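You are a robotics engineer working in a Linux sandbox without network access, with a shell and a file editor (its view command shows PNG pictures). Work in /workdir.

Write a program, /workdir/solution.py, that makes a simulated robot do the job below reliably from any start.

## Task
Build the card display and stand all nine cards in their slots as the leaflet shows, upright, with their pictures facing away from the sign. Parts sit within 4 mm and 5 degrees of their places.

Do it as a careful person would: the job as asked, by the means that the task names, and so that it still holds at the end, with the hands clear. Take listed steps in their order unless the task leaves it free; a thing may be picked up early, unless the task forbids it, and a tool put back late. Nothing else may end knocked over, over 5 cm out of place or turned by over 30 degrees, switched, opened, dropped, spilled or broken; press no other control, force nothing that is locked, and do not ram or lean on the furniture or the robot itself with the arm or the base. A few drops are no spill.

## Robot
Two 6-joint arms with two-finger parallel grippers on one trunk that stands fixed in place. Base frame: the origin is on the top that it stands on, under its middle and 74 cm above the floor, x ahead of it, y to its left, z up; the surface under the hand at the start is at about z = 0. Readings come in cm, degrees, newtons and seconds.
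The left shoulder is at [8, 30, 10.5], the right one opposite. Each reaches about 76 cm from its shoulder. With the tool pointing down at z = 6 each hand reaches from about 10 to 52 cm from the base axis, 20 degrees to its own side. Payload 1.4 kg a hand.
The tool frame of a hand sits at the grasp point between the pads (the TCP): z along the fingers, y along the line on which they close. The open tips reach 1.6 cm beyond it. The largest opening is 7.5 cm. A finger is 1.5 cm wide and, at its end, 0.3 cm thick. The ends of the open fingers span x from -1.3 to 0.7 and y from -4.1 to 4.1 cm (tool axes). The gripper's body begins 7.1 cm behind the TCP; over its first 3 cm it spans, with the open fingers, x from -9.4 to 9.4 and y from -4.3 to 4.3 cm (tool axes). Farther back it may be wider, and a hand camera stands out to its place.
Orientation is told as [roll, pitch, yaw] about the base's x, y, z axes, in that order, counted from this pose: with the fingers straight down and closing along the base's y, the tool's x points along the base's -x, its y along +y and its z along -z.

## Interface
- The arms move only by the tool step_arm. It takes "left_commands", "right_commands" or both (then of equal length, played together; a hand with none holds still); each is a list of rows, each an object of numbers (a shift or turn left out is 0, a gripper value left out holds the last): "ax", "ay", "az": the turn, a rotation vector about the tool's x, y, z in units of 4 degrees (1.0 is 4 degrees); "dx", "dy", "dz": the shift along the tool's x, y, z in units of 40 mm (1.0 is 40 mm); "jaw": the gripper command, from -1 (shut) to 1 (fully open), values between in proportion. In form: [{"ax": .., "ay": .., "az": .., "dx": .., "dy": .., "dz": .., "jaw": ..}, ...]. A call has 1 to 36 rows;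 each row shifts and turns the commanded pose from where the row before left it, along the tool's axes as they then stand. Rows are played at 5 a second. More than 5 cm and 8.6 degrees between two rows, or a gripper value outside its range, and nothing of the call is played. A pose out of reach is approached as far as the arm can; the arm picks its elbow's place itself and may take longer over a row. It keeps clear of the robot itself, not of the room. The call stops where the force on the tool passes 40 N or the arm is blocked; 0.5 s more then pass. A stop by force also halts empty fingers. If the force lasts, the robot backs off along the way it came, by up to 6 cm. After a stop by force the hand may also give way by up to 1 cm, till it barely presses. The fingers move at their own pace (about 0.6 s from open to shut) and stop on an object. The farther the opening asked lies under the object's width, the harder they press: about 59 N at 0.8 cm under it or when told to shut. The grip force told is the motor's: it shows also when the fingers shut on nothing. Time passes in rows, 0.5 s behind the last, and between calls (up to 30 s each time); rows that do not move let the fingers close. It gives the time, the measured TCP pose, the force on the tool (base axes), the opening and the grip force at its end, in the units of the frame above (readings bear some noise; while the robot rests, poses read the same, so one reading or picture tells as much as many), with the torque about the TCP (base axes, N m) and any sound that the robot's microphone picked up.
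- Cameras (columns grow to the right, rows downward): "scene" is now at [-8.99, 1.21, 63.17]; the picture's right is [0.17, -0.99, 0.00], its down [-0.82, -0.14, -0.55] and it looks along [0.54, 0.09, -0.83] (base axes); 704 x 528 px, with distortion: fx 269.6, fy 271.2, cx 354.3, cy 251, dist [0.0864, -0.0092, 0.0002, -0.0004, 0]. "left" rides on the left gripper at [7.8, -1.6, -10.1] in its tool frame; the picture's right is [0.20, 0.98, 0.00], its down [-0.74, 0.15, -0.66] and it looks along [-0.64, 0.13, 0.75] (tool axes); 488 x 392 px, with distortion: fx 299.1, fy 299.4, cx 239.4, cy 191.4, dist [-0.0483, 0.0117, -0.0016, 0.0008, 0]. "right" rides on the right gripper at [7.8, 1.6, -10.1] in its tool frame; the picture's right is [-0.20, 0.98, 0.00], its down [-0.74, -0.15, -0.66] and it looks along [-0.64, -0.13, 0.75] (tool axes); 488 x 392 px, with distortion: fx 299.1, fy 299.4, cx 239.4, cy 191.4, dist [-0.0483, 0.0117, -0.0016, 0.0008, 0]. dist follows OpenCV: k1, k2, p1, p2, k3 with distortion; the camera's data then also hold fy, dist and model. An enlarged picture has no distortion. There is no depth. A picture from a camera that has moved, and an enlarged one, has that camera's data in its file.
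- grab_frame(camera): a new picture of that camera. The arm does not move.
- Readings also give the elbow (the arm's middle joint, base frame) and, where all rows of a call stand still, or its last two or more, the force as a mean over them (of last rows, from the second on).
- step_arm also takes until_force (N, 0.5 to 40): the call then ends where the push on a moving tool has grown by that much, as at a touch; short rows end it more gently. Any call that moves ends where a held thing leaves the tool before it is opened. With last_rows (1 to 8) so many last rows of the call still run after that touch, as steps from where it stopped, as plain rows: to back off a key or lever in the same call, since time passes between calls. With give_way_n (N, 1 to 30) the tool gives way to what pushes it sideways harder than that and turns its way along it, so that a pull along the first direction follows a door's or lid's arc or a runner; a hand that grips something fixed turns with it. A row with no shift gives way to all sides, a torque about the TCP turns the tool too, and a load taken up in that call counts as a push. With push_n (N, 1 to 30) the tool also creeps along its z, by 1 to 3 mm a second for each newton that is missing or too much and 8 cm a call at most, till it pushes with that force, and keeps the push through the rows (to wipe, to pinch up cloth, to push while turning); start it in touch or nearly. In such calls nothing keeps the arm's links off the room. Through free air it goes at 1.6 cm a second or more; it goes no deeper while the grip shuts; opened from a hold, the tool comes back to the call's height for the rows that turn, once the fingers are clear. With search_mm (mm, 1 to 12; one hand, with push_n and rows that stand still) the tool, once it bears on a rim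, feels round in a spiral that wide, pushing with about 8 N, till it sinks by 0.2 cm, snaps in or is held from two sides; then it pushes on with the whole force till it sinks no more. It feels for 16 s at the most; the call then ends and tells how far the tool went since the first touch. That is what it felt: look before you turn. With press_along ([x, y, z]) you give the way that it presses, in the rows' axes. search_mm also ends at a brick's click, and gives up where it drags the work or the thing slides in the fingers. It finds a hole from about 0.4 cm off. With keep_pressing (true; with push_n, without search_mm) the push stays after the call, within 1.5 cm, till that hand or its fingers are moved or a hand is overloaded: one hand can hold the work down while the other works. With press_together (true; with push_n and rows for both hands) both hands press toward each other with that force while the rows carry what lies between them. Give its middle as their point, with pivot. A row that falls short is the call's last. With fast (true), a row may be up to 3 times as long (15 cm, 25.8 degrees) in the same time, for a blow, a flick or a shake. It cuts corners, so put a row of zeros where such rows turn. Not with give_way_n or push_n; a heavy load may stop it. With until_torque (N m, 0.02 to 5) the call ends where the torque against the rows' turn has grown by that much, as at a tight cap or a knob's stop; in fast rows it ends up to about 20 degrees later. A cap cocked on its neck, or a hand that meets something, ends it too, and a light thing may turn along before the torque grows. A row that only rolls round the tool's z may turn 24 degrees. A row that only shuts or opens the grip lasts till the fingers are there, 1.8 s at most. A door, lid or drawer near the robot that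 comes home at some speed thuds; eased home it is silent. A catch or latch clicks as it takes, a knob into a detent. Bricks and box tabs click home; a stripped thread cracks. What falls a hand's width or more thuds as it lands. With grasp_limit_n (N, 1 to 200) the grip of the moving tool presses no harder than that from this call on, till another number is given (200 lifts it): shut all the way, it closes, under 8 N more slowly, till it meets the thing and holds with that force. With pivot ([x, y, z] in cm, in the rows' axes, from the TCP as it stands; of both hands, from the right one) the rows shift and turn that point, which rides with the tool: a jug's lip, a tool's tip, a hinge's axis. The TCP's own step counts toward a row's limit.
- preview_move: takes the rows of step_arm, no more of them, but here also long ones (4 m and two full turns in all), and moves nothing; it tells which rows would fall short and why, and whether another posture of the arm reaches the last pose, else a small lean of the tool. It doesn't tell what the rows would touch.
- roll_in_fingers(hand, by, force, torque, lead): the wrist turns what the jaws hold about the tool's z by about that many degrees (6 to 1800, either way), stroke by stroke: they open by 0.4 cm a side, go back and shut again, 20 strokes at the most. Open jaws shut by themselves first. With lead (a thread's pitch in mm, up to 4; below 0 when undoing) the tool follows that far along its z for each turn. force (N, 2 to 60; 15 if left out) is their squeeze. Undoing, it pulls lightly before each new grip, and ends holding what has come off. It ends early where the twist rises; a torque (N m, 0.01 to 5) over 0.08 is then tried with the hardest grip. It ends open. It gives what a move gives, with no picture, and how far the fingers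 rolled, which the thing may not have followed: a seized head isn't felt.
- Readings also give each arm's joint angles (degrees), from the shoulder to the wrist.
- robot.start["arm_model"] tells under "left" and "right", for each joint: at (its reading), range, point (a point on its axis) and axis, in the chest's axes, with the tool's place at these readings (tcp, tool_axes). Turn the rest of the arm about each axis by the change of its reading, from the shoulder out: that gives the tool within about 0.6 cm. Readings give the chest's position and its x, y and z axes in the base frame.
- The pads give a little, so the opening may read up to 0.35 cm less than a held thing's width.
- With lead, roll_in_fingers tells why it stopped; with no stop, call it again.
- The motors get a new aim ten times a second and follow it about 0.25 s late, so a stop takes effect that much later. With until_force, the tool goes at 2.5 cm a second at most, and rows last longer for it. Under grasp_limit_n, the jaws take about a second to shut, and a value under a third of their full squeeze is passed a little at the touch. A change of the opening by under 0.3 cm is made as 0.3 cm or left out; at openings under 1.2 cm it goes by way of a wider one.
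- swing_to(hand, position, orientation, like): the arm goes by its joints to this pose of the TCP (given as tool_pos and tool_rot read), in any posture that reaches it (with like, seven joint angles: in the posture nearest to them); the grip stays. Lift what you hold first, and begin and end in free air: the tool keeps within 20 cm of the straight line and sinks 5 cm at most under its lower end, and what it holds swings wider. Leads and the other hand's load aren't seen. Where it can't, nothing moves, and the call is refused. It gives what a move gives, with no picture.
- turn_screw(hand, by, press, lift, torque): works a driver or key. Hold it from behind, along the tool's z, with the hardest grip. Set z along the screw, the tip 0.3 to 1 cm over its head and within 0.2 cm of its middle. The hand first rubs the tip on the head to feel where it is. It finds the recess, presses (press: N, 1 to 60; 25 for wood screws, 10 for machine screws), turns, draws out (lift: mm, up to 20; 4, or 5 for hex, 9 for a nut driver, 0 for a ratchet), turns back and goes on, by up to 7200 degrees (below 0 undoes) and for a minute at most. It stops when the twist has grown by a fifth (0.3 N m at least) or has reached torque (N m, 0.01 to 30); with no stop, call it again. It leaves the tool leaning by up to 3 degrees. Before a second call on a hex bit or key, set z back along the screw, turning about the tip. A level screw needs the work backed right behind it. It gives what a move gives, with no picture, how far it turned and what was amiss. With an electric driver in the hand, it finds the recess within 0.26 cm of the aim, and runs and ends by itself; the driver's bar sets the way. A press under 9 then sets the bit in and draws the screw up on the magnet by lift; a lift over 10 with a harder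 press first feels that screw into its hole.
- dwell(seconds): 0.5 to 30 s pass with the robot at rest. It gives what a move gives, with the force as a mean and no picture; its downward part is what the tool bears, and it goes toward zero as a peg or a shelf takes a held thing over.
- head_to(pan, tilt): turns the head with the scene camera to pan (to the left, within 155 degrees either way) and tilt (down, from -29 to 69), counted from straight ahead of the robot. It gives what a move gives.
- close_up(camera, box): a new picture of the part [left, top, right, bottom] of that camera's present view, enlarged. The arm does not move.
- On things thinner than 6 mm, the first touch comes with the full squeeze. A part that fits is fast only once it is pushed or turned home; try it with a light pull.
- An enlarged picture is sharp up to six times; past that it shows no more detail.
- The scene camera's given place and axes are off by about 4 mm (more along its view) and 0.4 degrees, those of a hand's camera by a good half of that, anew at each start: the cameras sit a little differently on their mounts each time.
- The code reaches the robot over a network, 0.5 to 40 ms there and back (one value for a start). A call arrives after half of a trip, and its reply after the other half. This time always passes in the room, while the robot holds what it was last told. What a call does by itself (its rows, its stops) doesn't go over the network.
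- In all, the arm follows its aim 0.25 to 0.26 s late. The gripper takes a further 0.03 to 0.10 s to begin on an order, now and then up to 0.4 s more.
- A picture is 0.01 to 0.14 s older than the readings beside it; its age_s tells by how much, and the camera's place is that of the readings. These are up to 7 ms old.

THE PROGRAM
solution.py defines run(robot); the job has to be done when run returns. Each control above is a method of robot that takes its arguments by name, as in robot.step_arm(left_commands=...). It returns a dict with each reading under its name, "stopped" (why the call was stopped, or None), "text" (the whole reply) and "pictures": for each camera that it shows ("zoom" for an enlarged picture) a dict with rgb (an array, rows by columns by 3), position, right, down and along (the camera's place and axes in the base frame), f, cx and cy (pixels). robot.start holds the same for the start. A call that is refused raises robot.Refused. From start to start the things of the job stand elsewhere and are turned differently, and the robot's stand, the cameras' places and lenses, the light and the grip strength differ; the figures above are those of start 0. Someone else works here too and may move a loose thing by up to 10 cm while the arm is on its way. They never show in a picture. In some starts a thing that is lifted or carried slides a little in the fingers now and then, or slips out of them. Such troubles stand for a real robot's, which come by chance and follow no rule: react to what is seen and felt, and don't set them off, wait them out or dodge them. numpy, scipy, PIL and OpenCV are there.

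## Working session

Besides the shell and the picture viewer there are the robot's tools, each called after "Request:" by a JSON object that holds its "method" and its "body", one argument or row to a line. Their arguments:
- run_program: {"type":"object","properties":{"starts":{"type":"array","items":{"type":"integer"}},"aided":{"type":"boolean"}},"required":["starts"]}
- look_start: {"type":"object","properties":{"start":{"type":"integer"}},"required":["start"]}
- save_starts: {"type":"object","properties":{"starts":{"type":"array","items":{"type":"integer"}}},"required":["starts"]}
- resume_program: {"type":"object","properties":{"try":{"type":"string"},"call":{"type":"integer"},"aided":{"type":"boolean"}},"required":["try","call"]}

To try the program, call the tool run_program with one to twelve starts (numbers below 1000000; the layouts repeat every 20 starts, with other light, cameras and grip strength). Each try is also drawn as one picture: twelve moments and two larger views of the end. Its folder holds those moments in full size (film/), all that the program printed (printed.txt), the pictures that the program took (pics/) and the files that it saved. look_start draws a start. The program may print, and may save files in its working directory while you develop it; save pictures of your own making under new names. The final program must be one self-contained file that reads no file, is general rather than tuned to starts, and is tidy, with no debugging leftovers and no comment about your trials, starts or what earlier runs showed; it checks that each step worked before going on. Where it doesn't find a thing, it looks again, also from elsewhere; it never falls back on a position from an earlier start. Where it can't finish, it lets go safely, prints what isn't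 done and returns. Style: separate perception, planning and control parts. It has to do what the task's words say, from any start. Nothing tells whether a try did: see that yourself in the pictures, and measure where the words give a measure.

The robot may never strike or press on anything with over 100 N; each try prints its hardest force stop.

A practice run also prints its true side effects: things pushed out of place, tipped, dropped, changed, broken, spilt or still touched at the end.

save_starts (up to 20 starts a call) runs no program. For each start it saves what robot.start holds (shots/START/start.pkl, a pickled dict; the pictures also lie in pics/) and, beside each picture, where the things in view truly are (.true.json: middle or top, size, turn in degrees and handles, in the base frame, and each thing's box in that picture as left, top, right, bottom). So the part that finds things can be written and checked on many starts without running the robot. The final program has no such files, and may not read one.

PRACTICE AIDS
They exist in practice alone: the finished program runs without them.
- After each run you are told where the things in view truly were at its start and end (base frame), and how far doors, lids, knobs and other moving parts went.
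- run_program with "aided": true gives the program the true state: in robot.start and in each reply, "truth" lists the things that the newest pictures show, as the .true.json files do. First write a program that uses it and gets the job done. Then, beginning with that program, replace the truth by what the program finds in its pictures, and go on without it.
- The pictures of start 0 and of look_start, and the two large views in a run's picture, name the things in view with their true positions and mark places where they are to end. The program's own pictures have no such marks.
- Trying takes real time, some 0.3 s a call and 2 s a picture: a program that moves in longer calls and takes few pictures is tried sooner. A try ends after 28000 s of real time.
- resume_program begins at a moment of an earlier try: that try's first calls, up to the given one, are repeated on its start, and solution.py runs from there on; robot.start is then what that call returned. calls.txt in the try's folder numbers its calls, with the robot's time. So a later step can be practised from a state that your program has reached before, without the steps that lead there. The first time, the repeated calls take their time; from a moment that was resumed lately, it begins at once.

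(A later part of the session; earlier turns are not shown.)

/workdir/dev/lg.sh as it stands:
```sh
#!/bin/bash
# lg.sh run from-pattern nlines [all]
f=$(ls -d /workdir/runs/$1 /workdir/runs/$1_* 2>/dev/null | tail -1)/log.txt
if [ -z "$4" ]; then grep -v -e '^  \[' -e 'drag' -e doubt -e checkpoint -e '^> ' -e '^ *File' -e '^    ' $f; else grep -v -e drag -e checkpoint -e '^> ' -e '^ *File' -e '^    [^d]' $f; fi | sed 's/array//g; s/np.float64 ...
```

```bash
cd /workdir; cat src/60_control.py; for s in 21 22 34; do echo == $s; dev/lg.sh 041_start$s 'sits' 400 | grep -e sits -e TROUBLE -e 'let go' -e undone -e found| head -70; done
```

```text
# ======================================================================================
# Control
# ======================================================================================

STIFFNESS = np.array([80, 80, 80, 10, 10, 10]) * DEG           # N m for each degree that a joint is held back
STICTION = np.array([0.3, 0.7, 0.45, 0.5, 0.45, 0.42])         # how far a command leads when a joint breaks away
JOINT_LAG = np.array([0.155, 0.5, 0.33, 0.22, 0.235, 0.21])    # how far friction holds a moving joint back
JOINT_SCATTER = np.array([0.1, 0.2, 0.15, 0.17, 0.17, 0.17])   # how exactly a joint can be set
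JOINT_SETS = np.array(list(itertools.product((0, 1), repeat=6)), bool)
ROW_SHIFT, ROW_TURN, MOST_ROWS = 4.0, 4 * DEG, 36
NO_WRENCH = np.zeros(6)


class Trouble(Exception):
    """A step did not work."""


class Stopped(Trouble):
    """The robot ended a move early."""


class Astray(Trouble):
    """A thing is not where it was thought to be."""

    def __init__(self, thing):
        super().__init__(f"the {thing.name} is not where it should be")
        self.thing = thing


class Sag:
    """Learns how far an arm's joints come to rest from their commands, friction aside."""

    def __init__(self):
        self.samples, self.weights = np.zeros((0, 3, 6)), np.zeros((0, 6))

    def kinship(self, postures):
        squares = np.sum((postures[..., None, :] - self.samples[:, 0]) ** 2, -1)
        return 0.1 * np.exp(-squares / 10000) + 0.01 * np.exp(-squares / 200)

    def note(self, posture, miss, moved):
        self.samples = np.concatenate([self.samples[-150:], [[posture, miss, np.where(moved, 0.2, 3.0) ** 2]]])
        postures, misses, variances = self.samples.transpose(1, 0, 2)
        kinship = self.kinship(postures)
        self.weights = np.transpose([np.linalg.solve(kinship + np.diag(variance), miss)
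                                     for variance, miss in zip(variances.T, misses.T)])

    def at(self, postures):
        return self.kinship(postures) @ self.weights


class Driver:
    """Sends the arms through postures, and keeps the world's model up with the readings."""

    def __init__(self, robot, world):
        self.robot, self.world = robot, world
        self.commands = {arm: arm.read for arm in world.arms.values()}
        self.sags = {arm: Sag() for arm in world.arms.values()}
        self.habits = {arm: np.eye(4) for arm in world.arms.values()}      # what else it takes to arrive, hereabouts

    def call(self, control, **arguments):
        try:
            return getattr(self.robot, control)(**arguments)
        except self.robot.Refused as refusal:
            raise Trouble(f"{control} was refused: {refusal}") from refusal

    def note(self, reply):
        for hand, arm in self.world.arms.items():
            arm.moved_to(read_pose(reply[hand + "_tool_pos"], reply[hand + "_tool_rot"]))
            arm.opening = max(reply[hand + "_width"], 0.0)
        return reply

    def wait(self, seconds):
        self.note(self.call("dwell", seconds=seconds))

    def picture(self, arm, box=None):
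        """A picture, taken when the arm is at rest where it was last read."""
        for _ in range(4):
            if box is None:
                picture = self.call("grab_frame", camera=arm.hand)["pictures"][arm.hand]
            else:
                picture = self.call("close_up", camera=arm.hand, box=box)["pictures"]["zoom"]
            shift, turn = size_of(inverse(arm.read @ arm.given_camera) @ camera_pose(picture))
            if shift < 0.35 and turn < 0.4 * DEG:
                break
            say('!! not at rest',shift,turn/DEG)  # dbg
            self.wait(1.0)
        return picture

    def lead(self, arm, postures, wrench=NO_WRENCH):
        """How far commands have to lead for the tool to bear its load, and to press with this torque and force."""
        wrench, part = np.broadcast_to(wrench, np.shape(postures)), arm.held()
        if part:
            lever = arm.chain.tool(postures)[..., :3, :3] @ transform(part.local, part.shape.middle[None])[0] / 100
            wrench = wrench + part.shape.weight * np.concatenate([np.cross(lever, Z), 0 * lever + Z], -1)
        torques = np.einsum("...ij,...i->...j", arm.chain.rates(postures), wrench * [1, 1, 1, 0.01, 0.01, 0.01]) / DEG
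        return self.sags[arm].at(postures) + torques / STIFFNESS

    def play(self, arm, commands, opening=None, **options):
        """One row for each of these joint commands, or more where a step is too long for a row."""
        chain = arm.chain
        path = [chain.solve(self.commands[arm])]
        for command in np.clip(chain.solve(arm.reading(np.array(commands)) @ self.habits[arm]), chain.low, chain.high):
            shift, turn = size_of(inverse(chain.tool(path[-1])) @ chain.tool(command))
            length = max(shift / 4.6, turn / (8.2 * DEG))
            path += list(line(path[-1], command, 2 if length < 1 else 3 + int(length))[1:])
        for first in range(1, len(path), MOST_ROWS):
            self.send(arm, chain.tool(np.array(path[first:first + MOST_ROWS])), opening, **options)

    def send(self, arm, tools, opening, **options):
        steps = inverse(np.concatenate([[self.commands[arm]], tools[:-1]])) @ tools
        rows = [dict(zip(("dx", "dy", "dz", "ax", "ay", "az"), map(float, row)))
                for row in np.c_[steps[:, :3, 3] / ROW_SHIFT, turn_of(steps) / ROW_TURN]]
        if opening is not None:
            rows[0]["jaw"] = float(np.clip(2 * opening / OPEN - 1, -1, 1))
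        reply = self.note(self.call("step_arm", **{arm.hand + "_commands": rows}, **options))
        fell_short = "out of reach" in reply["text"]
        if fell_short: say('!! fell short',arm.joints)  # dbg
        self.commands[arm] = arm.read if reply["stopped"] or fell_short else tools[-1]
        if reply["stopped"]:
            raise Stopped(f"the {arm.hand} arm was stopped: {reply['stopped']}")

    def anchor(self, arm):
        """In free air: name the pose outright, so that the rows that follow start from a known command."""
        tool = arm.read
        try:
            self.note(self.call("swing_to", hand=arm.hand, position=tool[:3, 3].tolist(),
                                orientation=pose_angles(tool).tolist()))
        except Trouble as trouble:
            say('!! anchor',trouble)  # dbg
            return
        self.commands[arm] = tool

    def set_fingers(self, arm, opening, **options):
        self.send(arm, self.commands[arm][None], opening, **options)

    def glide(self, arm, postures, wrench=NO_WRENCH, opening=None):
        """Through postures that lie close together, one a row, leading each joint by its friction."""
        postures = np.asarray(postures)
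        heading = np.clip(np.diff(np.vstack([arm.joints, postures]), axis=0) / 0.08, -1, 1)
        self.play(arm, postures + self.lead(arm, postures, wrench) + JOINT_LAG * heading, opening)

    def follow(self, arm, way, speed=1.0, opening=None):
        """Through free air along straight joint moves, slowing down at each corner."""
        postures, self.habits[arm] = [arm.joints], np.eye(4)
        for corner in way:
            start = postures[-1]
            tools = arm.chain.tool(line(start, corner, 21))
            shifts, turns = size_of(inverse(tools[:-1]) @ tools[1:])
            pace = max(shifts.max() / 3.0, turns.max() / (5.3 * DEG))
            share = np.linspace(0, 1, 3 + int(20 * pace / speed))[1:, None]
            postures += list(start + (corner - start) * share * share * (3 - 2 * share))
        postures, last_leg = np.array(postures[1:] + 2 * postures[-1:]), postures[-1] - start
        commands = postures + self.lead(arm, postures)
        commands[-3:] += JOINT_LAG * np.clip(last_leg, -1, 1)
        self.play(arm, commands, opening)
        miss = postures[-1] - arm.joints
        shift, turn = size_of(inverse(arm.chain.tool(arm.joints)) @ arm.chain.tool(postures[-1]))
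        if shift > 1.8 or turn > 3.5 * DEG:
            say('!! miss',miss,arm.joints,shift,turn/DEG)  # dbg
            raise Stopped(f"the {arm.hand} arm did not arrive")
        self.sags[arm].note(arm.joints, self.sags[arm].at(arm.joints) + np.clip(miss, -0.7, 0.7), np.abs(last_leg) > 2.0)
        self.make_up_for(arm, miss, 0.0)

    def make_up_for(self, arm, miss, share):
        """Add a miss to the commands from now on, but only this share of what friction may account for."""
        by_friction = np.clip(miss, -0.6, 0.6)
        here, there = arm.chain.tool(arm.joints + np.outer((0, 1), share * by_friction + 0.8 * (miss - by_friction)))
        self.habits[arm] = self.habits[arm] @ inverse(here) @ there

    def drag(self, arm, tools, middle):
        """Pull something over the table through these tool poses, pressing ever harder while its middle lags."""
        wrench = np.array([0, 0, 0, 0, 0, 1.0])
        for goal in tools:
            for _ in range(5):
                self.glide(arm, [arm.solve(goal)], wrench)
                tool, rates = arm.tool.pose(), arm.chain.rates(arm.joints)[2:5]
                lag = np.r_[turn_of(goal @ inverse(tool))[2], (goal - tool)[:2, 3]]
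                wrench[2:5] += 0.7 * np.linalg.solve(rates / STIFFNESS @ rates.T * (1, 0.01, 0.01) / DEG, lag)
                wrench[2:5] /= max(1.0, abs(wrench[2]) / 1.8, np.linalg.norm(wrench[3:5]) / 16)
                off = np.linalg.norm(((goal - tool) @ middle)[:2, 3]) + 12 * abs(lag[0])
                say('   drag',flat_row(tool@middle)/[1,1,DEG],flat_row(goal@middle)/[1,1,DEG],wrench[2:5],'z %.2f'%(tool-goal)[2,3],arm.opening)  # dbg
                if off < 1.0:
                    break
            if off > 3.0 or arm.opening < 0.5:
                return

    def settle(self, arm, tool, frame, tolerances, tries=10):
        """Nudge the joints until a frame that rides with the tool is as near its goal as the tolerances ask."""
        goal = arm.solve(tool)
        to_frame = adjoint(inverse(shifted(frame, -tool[:3, 3])))
        rates = to_frame @ arm.chain.rates(goal) / tolerances[:, None]
        for _ in range(tries):
            miss = rates @ (goal - arm.joints)
            if miss @ miss < 1:
                return True
            steps = [np.linalg.solve((rates * chosen).T @ (rates * chosen) + np.eye(6), (rates * chosen).T @ miss)
                     for chosen in JOINT_SETS[1:]]
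            costs = [np.sum((miss - rates @ step) ** 2) + 0.5 * np.sum((rates * chosen * JOINT_SCATTER) ** 2)
                     for step, chosen in zip(steps, JOINT_SETS[1:])]
            step, chosen = steps[np.argmin(costs)], JOINT_SETS[1 + np.argmin(costs)]
            target = arm.joints + step
            rest = target + self.lead(arm, target)
            self.play(arm, [rest + 1.3 * STICTION * np.sign(step) * chosen, rest, rest])
            self.make_up_for(arm, target - arm.joints, 0.3)
        return False
== 21
 sits left side 0.92 [-0.01 -0.01 -0.06] [0.35 -0.18 0.14]
 sits right side 0.78 [-0.03 0.02 -0.16] [0.16 -0.1 0.01]
 let go [-0.02 -0.04 0.04] [-0.5 -0.1 0. ]
 sits front shelf 0.76 [-0.02 -0.03 -0.15] [-0.22 0.01 0.24]
 let go [0.12 0.05 0.03] [-1.2 -0. -0.4]
 sits middle shelf 0.98 [0.02 -0.01 -0.09] [-0.14 0. -0.36]
TROUBLE Trouble there is no way to bring the back shelf
TROUBLE Trouble there is no way to bring the back shelf
 let go [0.06 -0.03 0.21] [0.5 -0.9 0.4]
 sits back shelf 0.99 [-0.02 -0.04 -0.06] [-0.31 0.09 0.02]
 let go [0.23 -0.07 -0.04] [0.1 -0.7 -0.3]
 let go [0.09 -0.12 -0.03] [0.5 -0.9 -0. ]
 sits left post 0.74 [-0.01 -0.09 -0. ] [0.36 -0.11 -0. ]
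 sits right post 0.78 [0.01 -0.05 -0.03] [0.36 -0.01 0. ]
 let go [0.51 -0.22 -0.05] [-0.4 0.5 -0.1]
 sits sign 0.96 [-0.01 -0.1 -0.17] [-0.23 0.02 0.18]
 let go [0.04 -0.1 -0.01] [3.1 0.2 -0. ]
 let go [0.12 -0.01 -0.03] [3. -0.3 0.3]
 let go [-0.14 0.04 -0.04] [3.2 0.3 0.1]
 sits red card 0.78 [-0.03 -0.5 -0.13] [6.35 0.09 -0.02]
 sits blue card 0.75 [0.07 -0.47 -0.13] [6.35 0.08 -0.05]
 sits yellow card 0.82 [0.09 -0.46 -0.14] [6.25 0.09 0.06]
 sits red card 0.78 [-0.03 -0.5 -0.13] [6.35 0.09 -0.02]
 let go [0.04 0.12 -0.02] [3.5 0.1 0.1]
 sits blue card 0.70 [0.06 -0.47 -0.13] [6.47 0.09 -0.03]
 let go [0.1 0.18 0.02] [4. 0. -0.8]
 sits yellow card 0.75 [0.09 -0.46 -0.14] [6.32 0.13 0.1 ]
 let go [-0.07 0.06 -0.4 ] [3.6 0.6 -0.1]
 sits red card 0.98 [-0.01 -0.53 -0.16] [6.8 0. -0.17]
 sits blue card 1.00 [0.07 -0.54 -0.16] [6.9 0.21 -0.28]
 sits yellow card 1.00 [-0.07 -0.55 -0.16] [6.75 -0.21 -0.23]
 sits red card 0.98 [-0.01 -0.53 -0.16] [6.8 0. -0.17]
 let go [0.04 0. -0.01] [3.4 0.1 -0.1]
 sits blue card 1.00 [0.06 -0.53 -0.15] [6.73 0.21 -0.34]
 let go [0.03 -0.02 -0.03] [3.4 0.1 -0. ]
 sits yellow card 0.99 [-0.09 -0.53 -0.15] [6.71 -0.26 -0.22]
 let go [-0.13 0.08 -0.56] [3.6 0.7 -0.1]
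 sits red card 0.85 [-0.04 -0.49 -0.15] [6.61 0.08 0.03]
 sits blue card 0.89 [-0.04 -0.39 -0.15] [4.8 -0. 0.01]
 sits yellow card 0.87 [-0.11 -0.5 -0.18] [6.43 -0.13 0.08]
 sits red card 0.85 [-0.04 -0.49 -0.15] [6.61 0.08 0.03]
 let go [-0.06 0.04 -0. ] [3.4 0.3 -0.2]
 sits blue card 0.35 [-0.03 -0.39 -0.15] [4.85 -0.06 0.01]
TROUBLE Astray the blue card is not where it should be
 sits yellow card 0.83 [-0.11 -0.48 -0.17] [6.67 -0.11 0.03]
 let go [-0.19 0.06 -0.56] [3.4 0.6 0.1]
 let go [-0.17 -0.02 -0.05] [2.2 0.2 -0.4]
 sits red card 0.87 [0. -0.49 -0.18] [6.74 -0.06 0.02]
 sits blue card 0.89 [-0.07 -0.5 -0.18] [6.59 -0.34 0.11]
 sits yellow card 0.87 [-0.07 -0.49 -0.2 ] [6.6 -0.17 -0.04]
 sits red card 0.87 [0. -0.49 -0.18] [6.74 -0.06 0.02]
 let go [0.02 0.05 -0.03] [3. 0. -0.1]
 sits blue card 0.84 [-0.07 -0.49 -0.17] [6.59 -0.24 0.09]
 let go [0.1 -0.06 -0.09] [3.1 -0.2 -0.1]
 sits yellow card 0.89 [-0.08 -0.49 -0.19] [6.67 -0.16 -0.03]
 let go [-0.08 0.09 -0.09] [3.3 0.2 -0.2]
 sits red card 0.87 [0. -0.49 -0.17] [6.69 -0.02 -0.03]
 sits blue card 0.80 [-0.01 -0.5 -0.16] [6.62 -0.07 -0.04]
 sits yellow card 0.80 [-0.12 -0.52 -0.18] [6.36 -0.24 -0.17]
 sits red card 0.87 [0. -0.49 -0.17] [6.69 -0.02 -0.03]
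 let go [0. -0.03 -0.03] [3.1 -0. -0.1]
 sits blue card 0.89 [-0.01 -0.5 -0.17] [6.61 -0.06 -0.06]
 let go [0.02 0.05 -0.1 ] [3.2 0. -0.1]
 sits yellow card 0.88 [-0.13 -0.51 -0.18] [6.54 -0.23 -0.17]
 let go [-0.15 0.02 -0.09] [3.1 0.4 -0.3]
 sits red card 0.71 [0.04 -0.5 -0.17] [6.55 0.07 -0.16]
 sits blue card 0.67 [-0.02 -0.49 -0.17] [6.62 0.09 -0.15]
 sits yellow card 0.87 [-0.09 -0.29 -0.19] [3.53 0.3 0.02]
 let go [0.12 -0.14 -0.01] [2.4 0.3 -0.1]
 let go [-0.05 -0.05 -0.09] [2.3 0.2 -0.2]
== 22
 sits left side 0.76 [-0.03 0.01 -0.12] [0.11 0.01 -0.09]
 sits right side 0.99 [-0.04 -0.02 -0.09] [0.21 -0.08 -0.21]
 let go [0.05 0.01 0.02] [0.3 -0.1 0.3]
 sits front shelf 0.99 [-0.01 0.03 -0.13] [-0.05 -0.09 0.29]
 let go [0.21 -0.08 0.15] [0.7 0.3 0.1]
 sits middle shelf 0.99 [-0.02 0.02 -0.11] [-0.26 -0.15 0.15]
TROUBLE Trouble there is no way to bring the back shelf
 let go [0.17 -0.11 0.04] [-0.8 -0.1 -0.2]
 sits back shelf 0.96 [0.04 -0.01 -0.11] [-0.21 0.05 -0.02]
 let go [-0.04 0.06 0.11] [0.1 1.8 -0.5]
 let go [-0.01 -0.04 -0.06] [0.3 0.3 -1. ]
 sits left post 0.69 [-0.03 -0.06 0.21] [0.45 -0.11 0. ]
 sits right post 0.91 [0. -0.07 -0.04] [0.35 0.03 0. ]
 let go [-0.37 -0.25 -0.22] [0.4 -0.7 0.7]
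 sits sign 0.83 [0.01 -0.11 -0.14] [0.04 0.19 0.01]
 let go [0.04 0.03 -0.07] [3.3 -0.2 0. ]
 let go [-0.06 0.08 -0.01] [3.2 -0.1 -0.4]
 let go [0.12 -0.01 0.01] [3.3 -0.5 0.1]
 sits red card 0.91 [0.03 -0.29 -0.15] [3.58 0.29 0.48]
 sits blue card 0.96 [-0.02 -0.46 -0.15] [6.6 0.03 0.28]
 sits yellow card 0.98 [-0.03 -0.43 -0.14] [6.53 -0.21 0.35]
 sits blue card 0.96 [-0.02 -0.46 -0.15] [6.6 0.03 0.28]
 let go [0.02 0.03 0. ] [3.4 0.1 0.2]
 sits yellow card 0.98 [-0.04 -0.43 -0.14] [6.54 -0.22 0.37]
 let go [-0.14 -0.05 0. ] [3.1 0.1 -0.9]
 sits red card 0.92 [0.03 -0.5 -0.16] [6.59 0.08 0.22]
 sits blue card 0.88 [-0. -0.48 -0.16] [6.58 0.01 0.18]
 sits yellow card 0.94 [-0.02 -0.22 -0.19] [3.45 0.09 0.55]
 sits red card 0.92 [0.03 -0.5 -0.16] [6.59 0.08 0.22]
 let go [0.09 0.03 -0.02] [3.2 -0.5 0.3]
 sits blue card 0.87 [0. -0.48 -0.16] [6.6 -0.05 0.23]
TROUBLE Astray the blue card is not where it should be
 let go [0.07 -0.04 0. ] [2.8 0. 0.2]
 sits red card 0.98 [-0.01 -0.48 -0.16] [6.65 0.05 0.23]
 sits blue card 0.70 [0.06 -0.25 -0.16] [3.53 0.24 0.34]
 sits yellow card 0.90 [-0.02 -0.43 -0.16] [6.26 -0.08 0.31]
 sits red card 0.98 [-0.01 -0.48 -0.16] [6.65 0.05 0.23]
 let go [-0.03 -0.02 -0.06] [3.6 -0.3 0.1]
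 sits yellow card 0.90 [-0.01 -0.44 -0.16] [6.28 -0.08 0.33]
 let go [-0.05 0.02 -0.02] [3.2 0.1 -0.4]
 sits red card 0.98 [-0.07 -0.51 -0.17] [6.53 -0.37 0.11]
 sits blue card 0.95 [0.06 -0.49 -0.16] [6.63 -0.03 0.18]
 sits yellow card 0.98 [-0.01 -0.27 -0.16] [3.81 -0.31 0.48]
 sits red card 0.98 [-0.07 -0.51 -0.17] [6.53 -0.37 0.11]
 let go [-0.02 -0.05 -0.03] [3.1 -0.1 0.1]
 sits blue card 0.67 [0.07 -0.5 -0.16] [6.66 -0.02 0.19]
 let go [0.04 0.06 -0.05] [3. -0.3 0.2]
 sits red card 0.91 [-0.04 -0.35 -0.16] [4.4 -0.19 0.36]
 sits blue card 0.88 [0.03 -0.49 -0.16] [6.61 -0.05 0.11]
 sits yellow card 0.92 [-0.02 -0.48 -0.16] [6.51 -0.3 0.21]
 sits blue card 0.88 [0.03 -0.49 -0.16] [6.61 -0.05 0.11]
 let go [-0.04 0. -0.06] [3. -0.1 0.3]
 sits yellow card 0.92 [-0.03 -0.47 -0.15] [6.58 -0.3 0.24]
 let go [-0.02 0.01 -0.01] [3.1 -0. -0.4]
 sits red card 0.91 [-0.09 -0.52 -0.18] [6.68 -0.17 0.09]
 sits blue card 0.97 [-0.02 -0.33 -0.16] [4.07 -0.1 0.34]
 sits yellow card 0.98 [-0.04 -0.3 -0.14] [3.63 -0.19 0.4 ]
 let go [0.06 -0.01 -0.04] [3.3 0. 0.1]
 let go [-0.16 0.05 -0.07] [2.6 -0. 0.1]
 let go [0.11 0.14 0.03] [3. -0.8 0.4]
 sits green card 0.98 [0.06 -0.19 -0.1 ] [3.17 -0.02 0.09]
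 sits pink card 0.93 [-0.03 -0.4 -0.13] [6.61 -0.21 0.06]
 sits purple card 0.91 [0.05 -0.42 -0.11] [6.61 0.07 0.13]
 sits pink card 0.93 [-0.03 -0.4 -0.13] [6.61 -0.21 0.06]
 let go [-0.1 0.03 -0.02] [3.3 0. -0. ]
 sits purple card 0.88 [0.09 -0.41 -0.14] [6.56 0.12 0.14]
 let go [-0.04 0.04 -0.52] [3.3 0.5 0.1]
 sits green card 0.94 [0.1 -0.22 -0.16] [3.86 0.01 -0. ]
 sits pink card 0.76 [-0.03 -0.31 -0.15] [4.3 -0.07 0.03]
 sits purple card 0.89 [-0.02 -0.3 -0.15] [4. 0.02 -0.06]
== 34
 sits left side 0.76 [-0.01 -0. -0.1 ] [0.14 0.04 -0.19]
 sits right side 0.91 [-0.05 -0.05 -0.09] [0.2 0.03 -0.23]
 let go [0.1 0.11 0.05] [-0. -0.2 0.3]
 sits front shelf 0.93 [-0. -0.01 -0.08] [-0.54 0.11 -0.07]
 let go [0.34 0.06 0.08] [-1. -0.2 -0.1]
 sits middle shelf 0.98 [0.03 -0.05 -0.09] [-0.45 -0.04 -0.2 ]
 let go [0.2 0.04 0.05] [-0.6 -0.2 -0.2]
 sits back shelf 0.96 [-0.04 -0.05 -0.13] [-0.32 0.36 -0.16]
 let go [-0. -0.05 -0.05] [-0.2 1.5 1.5]
 let go [0.09 -0.01 0.04] [0.3 0.4 0.2]
 sits left post 0.76 [-0.01 -0.04 0.02] [0.2 0.04 -0. ]
 sits right post 0.95 [0.05 -0.08 0.08] [0.23 0.39 0. ]
 let go [-0.29 0.19 -0.22] [-1.1 -0.2 0.3]
 sits sign 0.98 [0.05 -0.11 -0.12] [0.16 0.12 -0.19]
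 let go [-0.04 -0.05 0.02] [2.5 0. 0. ]
 let go [-0.09 -0.01 -0.01] [2.4 -0. -0. ]
 let go [0.05 -0.05 -0.08] [2.4 -0.1 0.1]
 sits red card 0.94 [0.16 -0.25 -0.11] [3.44 0.25 0.1 ]
 sits blue card 0.70 [0.01 -0.5 -0.17] [6.64 0.23 -0.18]
 sits yellow card 1.00 [0.09 -0.51 -0.17] [6.62 0.19 -0.15]
 sits blue card 0.70 [0.01 -0.5 -0.17] [6.64 0.23 -0.18]
TROUBLE Astray the blue card is not where it should be
 sits yellow card 0.96 [0.08 -0.5 -0.16] [6.58 0.16 -0.14]
 let go [0.14 0.02 -0.03] [3.3 -0.2 0.4]
 let go [-0. 0. -0.05] [2.5 0.1 -0. ]
 sits red card 0.72 [0.16 -0.49 -0.12] [6.61 0.19 -0.04]
 sits blue card 0.97 [0.13 -0.47 -0.15] [6.68 0.43 -0.21]
 sits yellow card 0.99 [0.1 -0.48 -0.21] [6.85 0.45 0.03]
 sits red card 0.72 [0.16 -0.49 -0.12] [6.61 0.19 -0.04]
 let go [0.12 0.01 -0.04] [3.1 -0.2 -0.1]
 sits blue card 0.97 [0.13 -0.47 -0.14] [6.73 0.37 -0.06]
 let go [0.16 -0.02 -0.08] [3.1 -0.1 -0.1]
 sits yellow card 0.95 [0.09 -0.48 -0.21] [6.93 0.46 0.09]
 let go [0.08 0.03 0.01] [3.3 -0.3 0.4]
 sits red card 0.90 [0.16 -0.49 -0.12] [6.57 0.4 -0.12]
 sits blue card 0.86 [0.13 -0.49 -0.11] [6.44 0.11 -0.26]
 sits yellow card 0.94 [0.1 -0.51 -0.14] [6.43 0.17 -0.18]
 sits red card 0.90 [0.16 -0.49 -0.12] [6.57 0.4 -0.12]
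 let go [0.09 0.03 0.01] [3. -0.3 0.1]
 sits blue card 0.86 [0.14 -0.48 -0.11] [6.5 0.1 -0.16]
 let go [0.17 0.03 -0.05] [3.7 -0.4 0.1]
 sits yellow card 0.91 [0.1 -0.5 -0.14] [6.59 0.14 -0.14]
 let go [0.07 0.09 0.03] [3.6 -0.2 -0.5]
 sits red card 0.60 [0.13 -0.47 -0.1 ] [6.52 0.22 -0.32]
 sits blue card 0.85 [0.12 -0.47 -0.11] [6.67 0.31 -0.26]
 sits yellow card 0.96 [0.1 -0.5 -0.12] [6.48 0.14 -0.25]
 sits red card 0.60 [0.13 -0.47 -0.1 ] [6.52 0.22 -0.32]
 let go [0.01 0.02 -0.01] [3.2 -0.1 -0. ]
 sits blue card 0.98 [0.12 -0.47 -0.1 ] [6.59 0.3 -0.21]
 let go [0.08 0.01 -0.06] [3.6 -0.1 -0.1]
 sits yellow card 0.97 [0.11 -0.5 -0.12] [6.53 0.17 -0.19]
 let go [0.15 0.02 -0.02] [3.2 -0.1 -0.1]
 sits red card 0.98 [0.12 -0.49 -0.11] [6.75 0.46 -0.06]
 sits blue card 0.96 [0.1 -0.49 -0.12] [6.65 0.43 0.08]
 sits yellow card 1.00 [0.13 -0.28 -0.15] [3.86 0.22 0.07]
 sits red card 0.98 [0.12 -0.49 -0.11] [6.75 0.46 -0.06]
 let go [0.02 -0.05 -0.04] [3.4 0. -0.3]
 sits blue card 0.86 [0.11 -0.49 -0.12] [6.73 0.37 0.08]
 let go [0.1 0.05 -0.11] [3.2 -0.3 -0.1]
 sits red card 0.80 [0.12 -0.47 -0.1 ] [6.5 0.19 -0.21]
 sits blue card 0.69 [0.11 -0.24 -0.1 ] [3.22 0.17 -0.33]
 sits yellow card 0.64 [0.12 -0.49 -0.13] [6.43 -0.02 -0.06]
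 let go [-0.01 -0.07 -0.04] [2.6 0.1 -0.2]
 let go [0.04 0.05 -0.07] [2.7 0. -0.2]
 let go [-0.01 -0.12 -0.08] [2.7 0.3 -0.2]
 sits green card 0.95 [0.14 -0.18 -0.07] [3.03 0.62 -0.44]
 sits pink card 0.90 [0.09 -0.28 -0.11] [3.29 0.25 -0.49]
 sits purple card 0.85 [0.08 -0.34 -0.15] [3.2 0.54 -0.57]
 sits purple card 0.85 [0.08 -0.34 -0.15] [3.2 0.54 -0.57]
 let go [-0.09 -0.09 -0.15] [2.5 0.7 -0.4]
```

```bash
cd /workdir; cat dev/x_b.py; ls runs/041_start21 | head -30; ls runs | tail -22; tail -5 runs/041_start21/printed.txt
```

```text
def run(robot):
    import traceback
    b=begin(robot,which(robot,'037*')); j=b.job; h=j.hands; w=b.world; d=b.driver
    try:
        arm=b.right; part=arm.held(); place=[p for p in j.places if p.kind==part.name][0]
        station = Station(Room(w, arm, other_arm=False), part.shape, aim_for(place, b.base), place.depth, held_grip(arm, part.width))
        w.relabel(part, inverse(station.tools[0] @ part.local) @ aim_for(place, b.base))
        way = straight_way(Room(w, arm, other_arm=False), h.tool_over(arm, place, 1.65), Z, 0, 3, part.width, arm.load())
        b.go(arm, way[-1]); h.inspect(arm)
        say('in',h.feel_in(arm,place))
        grip=inverse(part.local); grip=pose(grip[:3,3]*(1,0,1))@from_axes(unit(grip[:3,0]*(1,0,1)),unit(grip[:3,1]*(0,1,0)),unit(grip[:3,2]*(1,0,1)),np.zeros(3))
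        def truth():
            t=[t for t in LAST.get('truth',{}).get('things',[]) if t['name'].startswith(part.name.split()[0])] if isinstance(LAST.get('truth'),dict) else [t for t in LAST.get('truth',[]) if t['name'].startswith(part.name.split()[0])]
            return [(x['centre'],x['tilt']) for x in t]
        w.attach(part,b.base,inverse(b.base.pose())@aim_for(place,b.base),SEATED)
        d.set_fingers(arm,2.6); b.look(arm)
        aim=aim_for(place,b.base)
        def state():
            t=truth()
            if not t: return '?'
            y=transform(inverse(aim),np.array([t[0][0]]))[0,1]
            return '0' if t[0][1]==0 else '%+d'%(t[0][1]*np.sign(y))
        rnd=np.random.default_rng(1)
        for rep in range(2):
          for lean,pre in ((2,0.1),(-2,0.1),(3,0.1),(-3,0.1),(1,0.1),(-1,0.1),(2,0.25),(-2,0.25)):
            for proto in 'AB':
                tool=aim@grip
                d.settle(arm,tool,tool,np.array([1*DEG,1.5*DEG,1*DEG,0.3,0.1,0.3]),3); s0=state()
                d.set_fingers(arm,0.0,grasp_limit_n=200); keep=d.habits[arm]
                tool=aim@pose((0,np.sign(lean)*(0.05+pre),0.9),-lean*DEG*X)@pose((0,0,-0.9))@grip
                d.glide(arm,line(arm.joints,arm.solve(tool),4)[[1,2,3,3]],2*PUSH_DOWN)
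                o=inverse(aim)@arm.tool.pose()@inverse(grip); s1=state()
                if proto=='B': d.set_fingers(arm,0.0,grasp_limit_n=2)
                d.set_fingers(arm,2.8); out=[state()]
                for dt in (1,5,30,30,30): d.wait(dt); out.append(state())
                say(proto,'lean',lean,pre,'at',o[:3,3],turn_of(o)/DEG,s0,s1,'->',*out)
    except Exception: say(traceback.format_exc()); print(traceback.format_exc()[-300:])
calls.txt
cp_fill1005.pkl
cp_fill1058.pkl
cp_fill1117.pkl
cp_fill1222.pkl
cp_fill1404.pkl
cp_fill1439.pkl
cp_fill1510.pkl
cp_fill155.pkl
cp_fill1563.pkl
cp_fill1622.pkl
cp_fill1673.pkl
cp_fill212.pkl
cp_fill243.pkl
cp_fill284.pkl
cp_fill413.pkl
cp_fill448.pkl
cp_fill481.pkl
cp_fill553.pkl
cp_fill597.pkl
cp_fill639.pkl
cp_fill674.pkl
cp_fill854.pkl
cp_get_to_know55.pkl
cp_hand_over1027.pkl
cp_hand_over1092.pkl
cp_hand_over181.pkl
cp_hand_over514.pkl
cp_hand_over531.pkl
cp_mend1137.pkl
034_start4
035_start4
036_start6
037_start1
037_start11
037_start12
037_start14
037_start15
037_start17
037_start18
037_start2
038_start12
039_start12
040_start12
041_start19
041_start21
041_start22
041_start31
041_start34
041_start35
041_start37
041_start38
  File "solution.py", line 2345, in approach
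    raise Astray(thing)
<run_path>.Astray: the blue card is not where it should be

undone 5 ['blue card']
```

```bash
cd /workdir; cat runs/040_start12/log.txt | cut -c1-140 | grep -v look | head -50; ls runs/041_start21 | grep -v cp_; grep -n "grasp_limit\|jaw" runs/041_start21/calls.txt | tail -5 | cut -c1-300
```

```text
resume (np.float64(0.019629999999996022), ('037_start12', 'take711'))
  in hand red card 0.9151697677594645 [-0.01  0.    0.03] [-0.01  0.   -0.01]
    doubt 8.57
    doubt 1.89
    doubt 1.39
  lined up red card 0 True aim [0. 0.] [0.01 0.06 1.65] [0.1 0.  0.1]
   sink 0.0 [0.02 0.13 0.96] [0.1 0.  0.1] [0.97 0.96]
   sink 0.0 [0.04 0.11 0.51] [-0.1 -0.1  0. ] [0.51 0.51]
   sink 0.0 [ 0.01  0.14 -0.05] [-0.1 -0.1  0. ] [-0.05 -0.05]
   sink 0.0 [ 0.07  0.16 -0.05] [-0.3 -0.4 -0. ] [-0.07 -0.03]
   sink 4.0 [ 0.01  0.12 -0.09] [-0.6 -0.5 -0.1] [-0.12 -0.07]
  in hand red card 0.8797176637147602 [ 0. -0.  0.] [-0.    0.06  0.01]
    doubt 1.04
    doubt 0.37
   seen [-0.03  0.02  0.03] [-0.9 -0.7 -0.2] [-0.    0.07]
in True
A lean 2 0.1 at [-0.04  0.08 -0.23] [-1.58 -0.16 -0.17] +3 +2 -> +2 +2 +2 +2 +2 +2
B lean 2 0.1 at [ 0.14  0.02 -0.09] [-1.64  0.05 -0.1 ] +2 +2 -> +3 +3 +3 +3 +3 +3
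A lean -2 0.1 at [-0.07 -0.03 -0.13] [ 1.81  0.19 -0.32] +3 +2 -> -6 -6 -6 -6 -6 -6
B lean -2 0.1 at [-0.2   0.06  0.14] [ 1.82  0.49 -0.  ] -6 +1 -> 0 0 0 0 0 0
A lean 3 0.1 at [-0.06 -0.    0.17] [-3.34 -0.03  0.05] 0 +4 -> +6 +6 +6 +6 +6 +6
B lean 3 0.1 at [-0.07  0.12 -0.23] [-2.68  0.06 -0.24] +6 +3 -> +3 +3 +3 +3 +3 +3
A lean -3 0.1 at [-0.04  0.01 -0.15] [ 2.55 -0.01  0.01] +3 -2 -> -3 -3 -3 -3 -3 -3
B lean -3 0.1 at [-0.14 -0.02  0.16] [2.85 0.19 0.08] -3 -2 -> -3 -3 -3 -3 -3 -3
A lean 1 0.1 at [-0.01  0.08  0.26] [-0.95  0.18 -0.1 ] -3 +1 -> 0 0 0 0 0 0
B lean 1 0.1 at [-0.01  0.16 -0.01] [-0.57  0.1   0.03] 0 +1 -> 0 0 0 0 0 0
A lean -1 0.1 at [-0.18  0.02 -0.13] [ 1.06  0.37 -0.21] 0 +1 -> -6 -6 -6 -6 -6 -6
B lean -1 0.1 at [-0.14 -0.03 -0.  ] [ 0.85  0.25 -0.01] -6 +1 -> 0 0 0 0 0 0
A lean 2 0.25 at [-0.11  0.08  0.04] [-2.28  0.09 -0.19] 0 +3 -> +3 +3 +3 +3 +3 +3
B lean 2 0.25 at [ 0.1   0.1  -0.14] [-2.05  0.   -0.  ] +3 +2 -> +3 +3 +3 +3 +3 +3
A lean -2 0.25 at [-0.02 -0.01 -0.12] [2.71 0.2  0.05] +3 +3 -> -3 -3 -3 -3 -3 -3
B lean -2 0.25 at [-0.18 -0.02  0.17] [ 2.12  0.18 -0.18] -3 -2 -> -2 -2 -2 -2 -2 -2
A lean 2 0.1 at [-0.03  0.1   0.21] [-1.96 -0.    0.07] -2 +2 -> +6 +6 +6 +6 +6 +6
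B lean 2 0.1 at [ 0.03  0.11 -0.16] [-1.47  0.16 -0.16] +6 +2 -> +4 +4 +4 +4 +4 +4
A lean -2 0.1 at [-0.03 -0.06 -0.06] [ 2.05 -0.12 -0.25] +4 -2 -> -2 -2 -2 -2 -2 -2
B lean -2 0.1 at [-0.17 -0.05  0.15] [1.75 0.27 0.09] -2 -1 -> -4 -4 -4 -4 -4 -4
A lean 3 0.1 at [-0.15  0.16  0.16] [-2.77  0.45 -0.07] -4 +3 -> +6 +6 +6 +6 +6 +6
B lean 3 0.1 at [ 0.09  0.15 -0.21] [-2.32 -0.13  0.13] +6 +3 -> +3 +3 +3 +3 +3 +3
A lean -3 0.1 at [-0.06 -0.07 -0.16] [ 2.86 -0.01 -0.12] +3 -3 -> -3 -3 -3 -3 -3 -3
B lean -3 0.1 at [-0.17 -0.13  0.23] [ 2.27  0.28 -0.04] -3 -2 -> -2 -2 -2 -2 -2 -2
A lean 1 0.1 at [-0.12  0.19  0.22] [-0.83 -0.14  0.15] -2 +1 -> 0 0 0 0 0 0
B lean 1 0.1 at [-0.    0.09  0.01] [-0.62 -0.01 -0.04] 0 +1 -> +6 +6 +6 +6 +6 +6
A lean -1 0.1 at [-0.04 -0.05  0.09] [ 1.13  0.48 -0.13] +6 +1 -> +6 +6 +6 +6 +6 +6
B lean -1 0.1 at [-0.11 -0.02 -0.05] [0.77 0.35 0.13] +6 0 -> -3 -3 -3 -3 -3 -3
A lean 2 0.25 at [-0.15  0.09 -0.08] [-2.29  0.27  0.02] -3 +2 -> -5 -5 -5 -4 -4 -4
B lean 2 0.25 at [ 0.1   0.08 -0.06] [-1.85 -0.4   0.01] -6 +2 -> +4 +4 +4 +4 +4 +4
A lean -2 0.25 at [ 0.05 -0.12  0.04] [ 2.05 -0.02 -0.05] +4 -2 -> -2 -2 -2 -2 -2 -2
B lean -2 0.25 at [-0.29 -0.1   0.08] [ 1.6   0.36 -0.04] -2 -1 -> 0 0 0 0 0 0
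calls.txt
film
film.png
log.txt
looks
pics
plays.pkl
printed.txt
solution.py
start.pkl
```

```bash
cd /workdir; dev/lg.sh 041_start21 'plan yellow card' 90 all
```

```text
plan yellow card -0.75 [('right', ([-1.2, 0. , 7.3]), ([0.41, 0. , -0.91]))]
 [560] look right z1.0 white tray 398/0.77
 doubt 0.29
 approach right yellow card way 20 moved [-0. 0. 0.] match 0.69
 closed 0.16 of 0.24
 [566] look right z1.0 white tray 257/0.76 yellow card 49/0.91
 in hand yellow card 0.90 [-0.07 -0. 0.05] [0.12 -1.14 0.15]
 [570] look right z1.0 base 359/0.92 white tray 14/0.90 yellow card 49/0.94
 in hand yellow card 0.94 [0. -0. 0.02] [-0.01 -0.21 0.02]
 doubt 7.54
 [573] look left z1.9 base 469/0.90 yellow card 83/0.79
 doubt 1.54
 [574] look right z1.4 base 431/0.77 yellow card 62/0.80
 doubt 1.31
 lined up yellow card 0 False aim [0. 0.] [-0.07 0.07 1.73] [3.1 1.9 0.8]
 sink 0.0 [-0.01 0.04 1.11] [3.1 2. 0.7] [1.22 1. ]
 sink 0.0 [0.07 -0.05 0.52] [3.2 1.9 0.6] [0.63 0.42]
 sink 0.0 [0.12 -0.06 0.1 ] [3.2 1.8 0.4] [0.19 -0. ]
 sink 0.0 [0.14 -0.06 0.08] [3. 1.6 0.4] [0.17 -0. ]
 sink 4.0 [0.12 -0.02 -0.01] [3.2 1.6 0.3] [0.08 -0.1 ]
 [591] look right z1.0 base 439/0.85 yellow card 26/0.88
 in hand yellow card 0.87 [0. -0. 0.] [-0.01 -0.05 -0.01]
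 doubt 1.09
 [592] look left z1.9 base 468/0.82 yellow card 51/0.84
 doubt 0.45
 seen [0.1 -0.03 0.08] [3.3 1.6 0.3] [0.16 -0.01]
 let go [0.04 -0.1 -0.01] [3.1 0.2 -0. ]
plan blue card -1.51 [('right', ([1.2, 0. , 7.3]), ([0.31, 0. , -0.95]))]
 [601] look right z1.0 white tray 663/0.70
 doubt 0.24
 approach right blue card way 9 moved [0. 0. -0.] match 0.69
 closed 0.16 of 0.24
 [609] look right z1.0 white tray 582/0.74 blue card 63/0.82
 in hand blue card 0.82 [-0.09 -0.01 -0.08] [0.02 -0.66 -0.03]
 [613] look right z1.0 base 449/0.88 white tray 11/0.90X blue card 65/0.77
 in hand blue card 0.76 [0.01 -0. 0.05] [0. 0.61 0.17]
 doubt 7.62
 [616] look left z2.7 base 507/0.98 blue card 54/0.98 yellow card 61/0.90
 doubt 2.67
 [617] look right z1.5 base 420/0.80 blue card 80/0.78
 doubt 2.07
 lined up blue card 0 True aim [0. 0.] [0.01 -0.01 1.68] [3.2 0.3 0.8]
 sink 0.0 [0.1 -0.03 1.22] [3.2 0.3 0.8] [1.23 1.2 ]
 sink 0.0 [0.11 -0.09 0.93] [3.1 0.3 0.8] [0.94 0.91]
 sink 0.0 [0.07 -0.01 0.36] [3.4 0.5 0.7] [0.39 0.34]
 sink 0.0 [0.07 -0.03 0.05] [3.4 0.5 0.6] [0.08 0.03]
 sink 0.0 [0.09 -0.02 0.05] [3.4 0.5 0.6] [0.08 0.03]
 sink 4.0 [0.05 -0.02 -0.05] [3.5 0.5 0.5] [-0.02 -0.07]
 [634] look right z1.0 base 453/0.87 blue card 43/0.69
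 in hand blue card 0.68 [0.01 0. 0.01] [0.01 -0.02 0.01]
 doubt 0.83
 seen [0.15 0.04 0.04] [3.4 0.3 0.6] [0.06 0.02]
 let go [0.12 -0.01 -0.03] [3. -0.3 0.3]
plan red card -0.77 [('right', ([0. , 0. , 7.3]), ([0.67, 0. , -0.74]))]
 [643] look right z1.0 white tray 365/0.79
 doubt 0.25
 approach right red card way 18 moved [-0. 0. 0.] match 0.85
 closed 0.16 of 0.24
 [648] look right z1.0 white tray 122/0.90 red card 52/0.86
 in hand red card 0.86 [-0.03 -0. 0.02] [0.14 -0.23 0.08]
 [652] look right z1.0 base 452/0.93 white tray 58/0.89 red card 52/0.92
 in hand red card 0.91 [0.06 -0. 0.13] [-0.01 -0.34 -0.06]
 doubt 9.78
 [655] look left z2.6 base 106/0.77 red card 72/0.97 blue card 60/1.00
 doubt 1.70
 [656] look right z1.4 base 415/0.91 red card 63/0.83
 doubt 1.55
 lined up red card 0 True aim [0. 0.] [0.02 -0.01 1.66] [2.5 0.5 0.6]
 sink 0.0 [0.01 -0.14 1.2 ] [2.4 0.4 0.5] [1.22 1.17]
 sink 0.0 [0. -0.16 0.88] [2.7 0.6 0.4] [0.91 0.85]
 sink 0.0 [0.01 -0.09 0.41] [3.1 0.7 0.5] [0.45 0.38]
 sink 0.0 [-0.04 -0.07 0.02] [3.3 0.9 0.4] [0.07 -0.03]
 sink 0.0 [-0.05 -0.09 -0.06] [3.4 0.9 0.4] [-0.01 -0.1 ]
 sink 4.0 [-0.11 -0.06 -0.15] [3.6 1.1 0.4] [-0.09 -0.21]
 [669] look right z1.0 base 442/0.88 white tray 23/0.72 red card 36/0.86
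 in hand red card 0.85 [-0. 0. 0.] [0.01 -0.05 0.01]
 doubt 0.92
 seen [-0.04 0.01 0.03] [3.6 0.8 0.5] [0.08 -0.01]
 let go [-0.14 0.04 -0.04] [3.2 0.3 0.1]
 doubt 7.70
 [676] look right z2.3 base 328/0.80 red card 84/0.96 yellow card 54/0.91 blue card 76/0.94
 doubt 1.40
 [677] look left z1.8 base 367/0.80
 doubt 1.11
 [679] look left z2.4 base 423/0.87
 doubt 0.94
 sits red card 0.78 [-0.03 -0.5 -0.13] [6.35 0.09 -0.02]
 sits blue card 0.75 [0.07 -0.47 -0.13] [6.35 0.08 -0.05]
 sits yellow card 0.82 [0.09 -0.46 -0.14] [6.25 0.09 0.06]
 sits red card 0.78 [-0.03 -0.5 -0.13] [6.35 0.09 -0.02]
```

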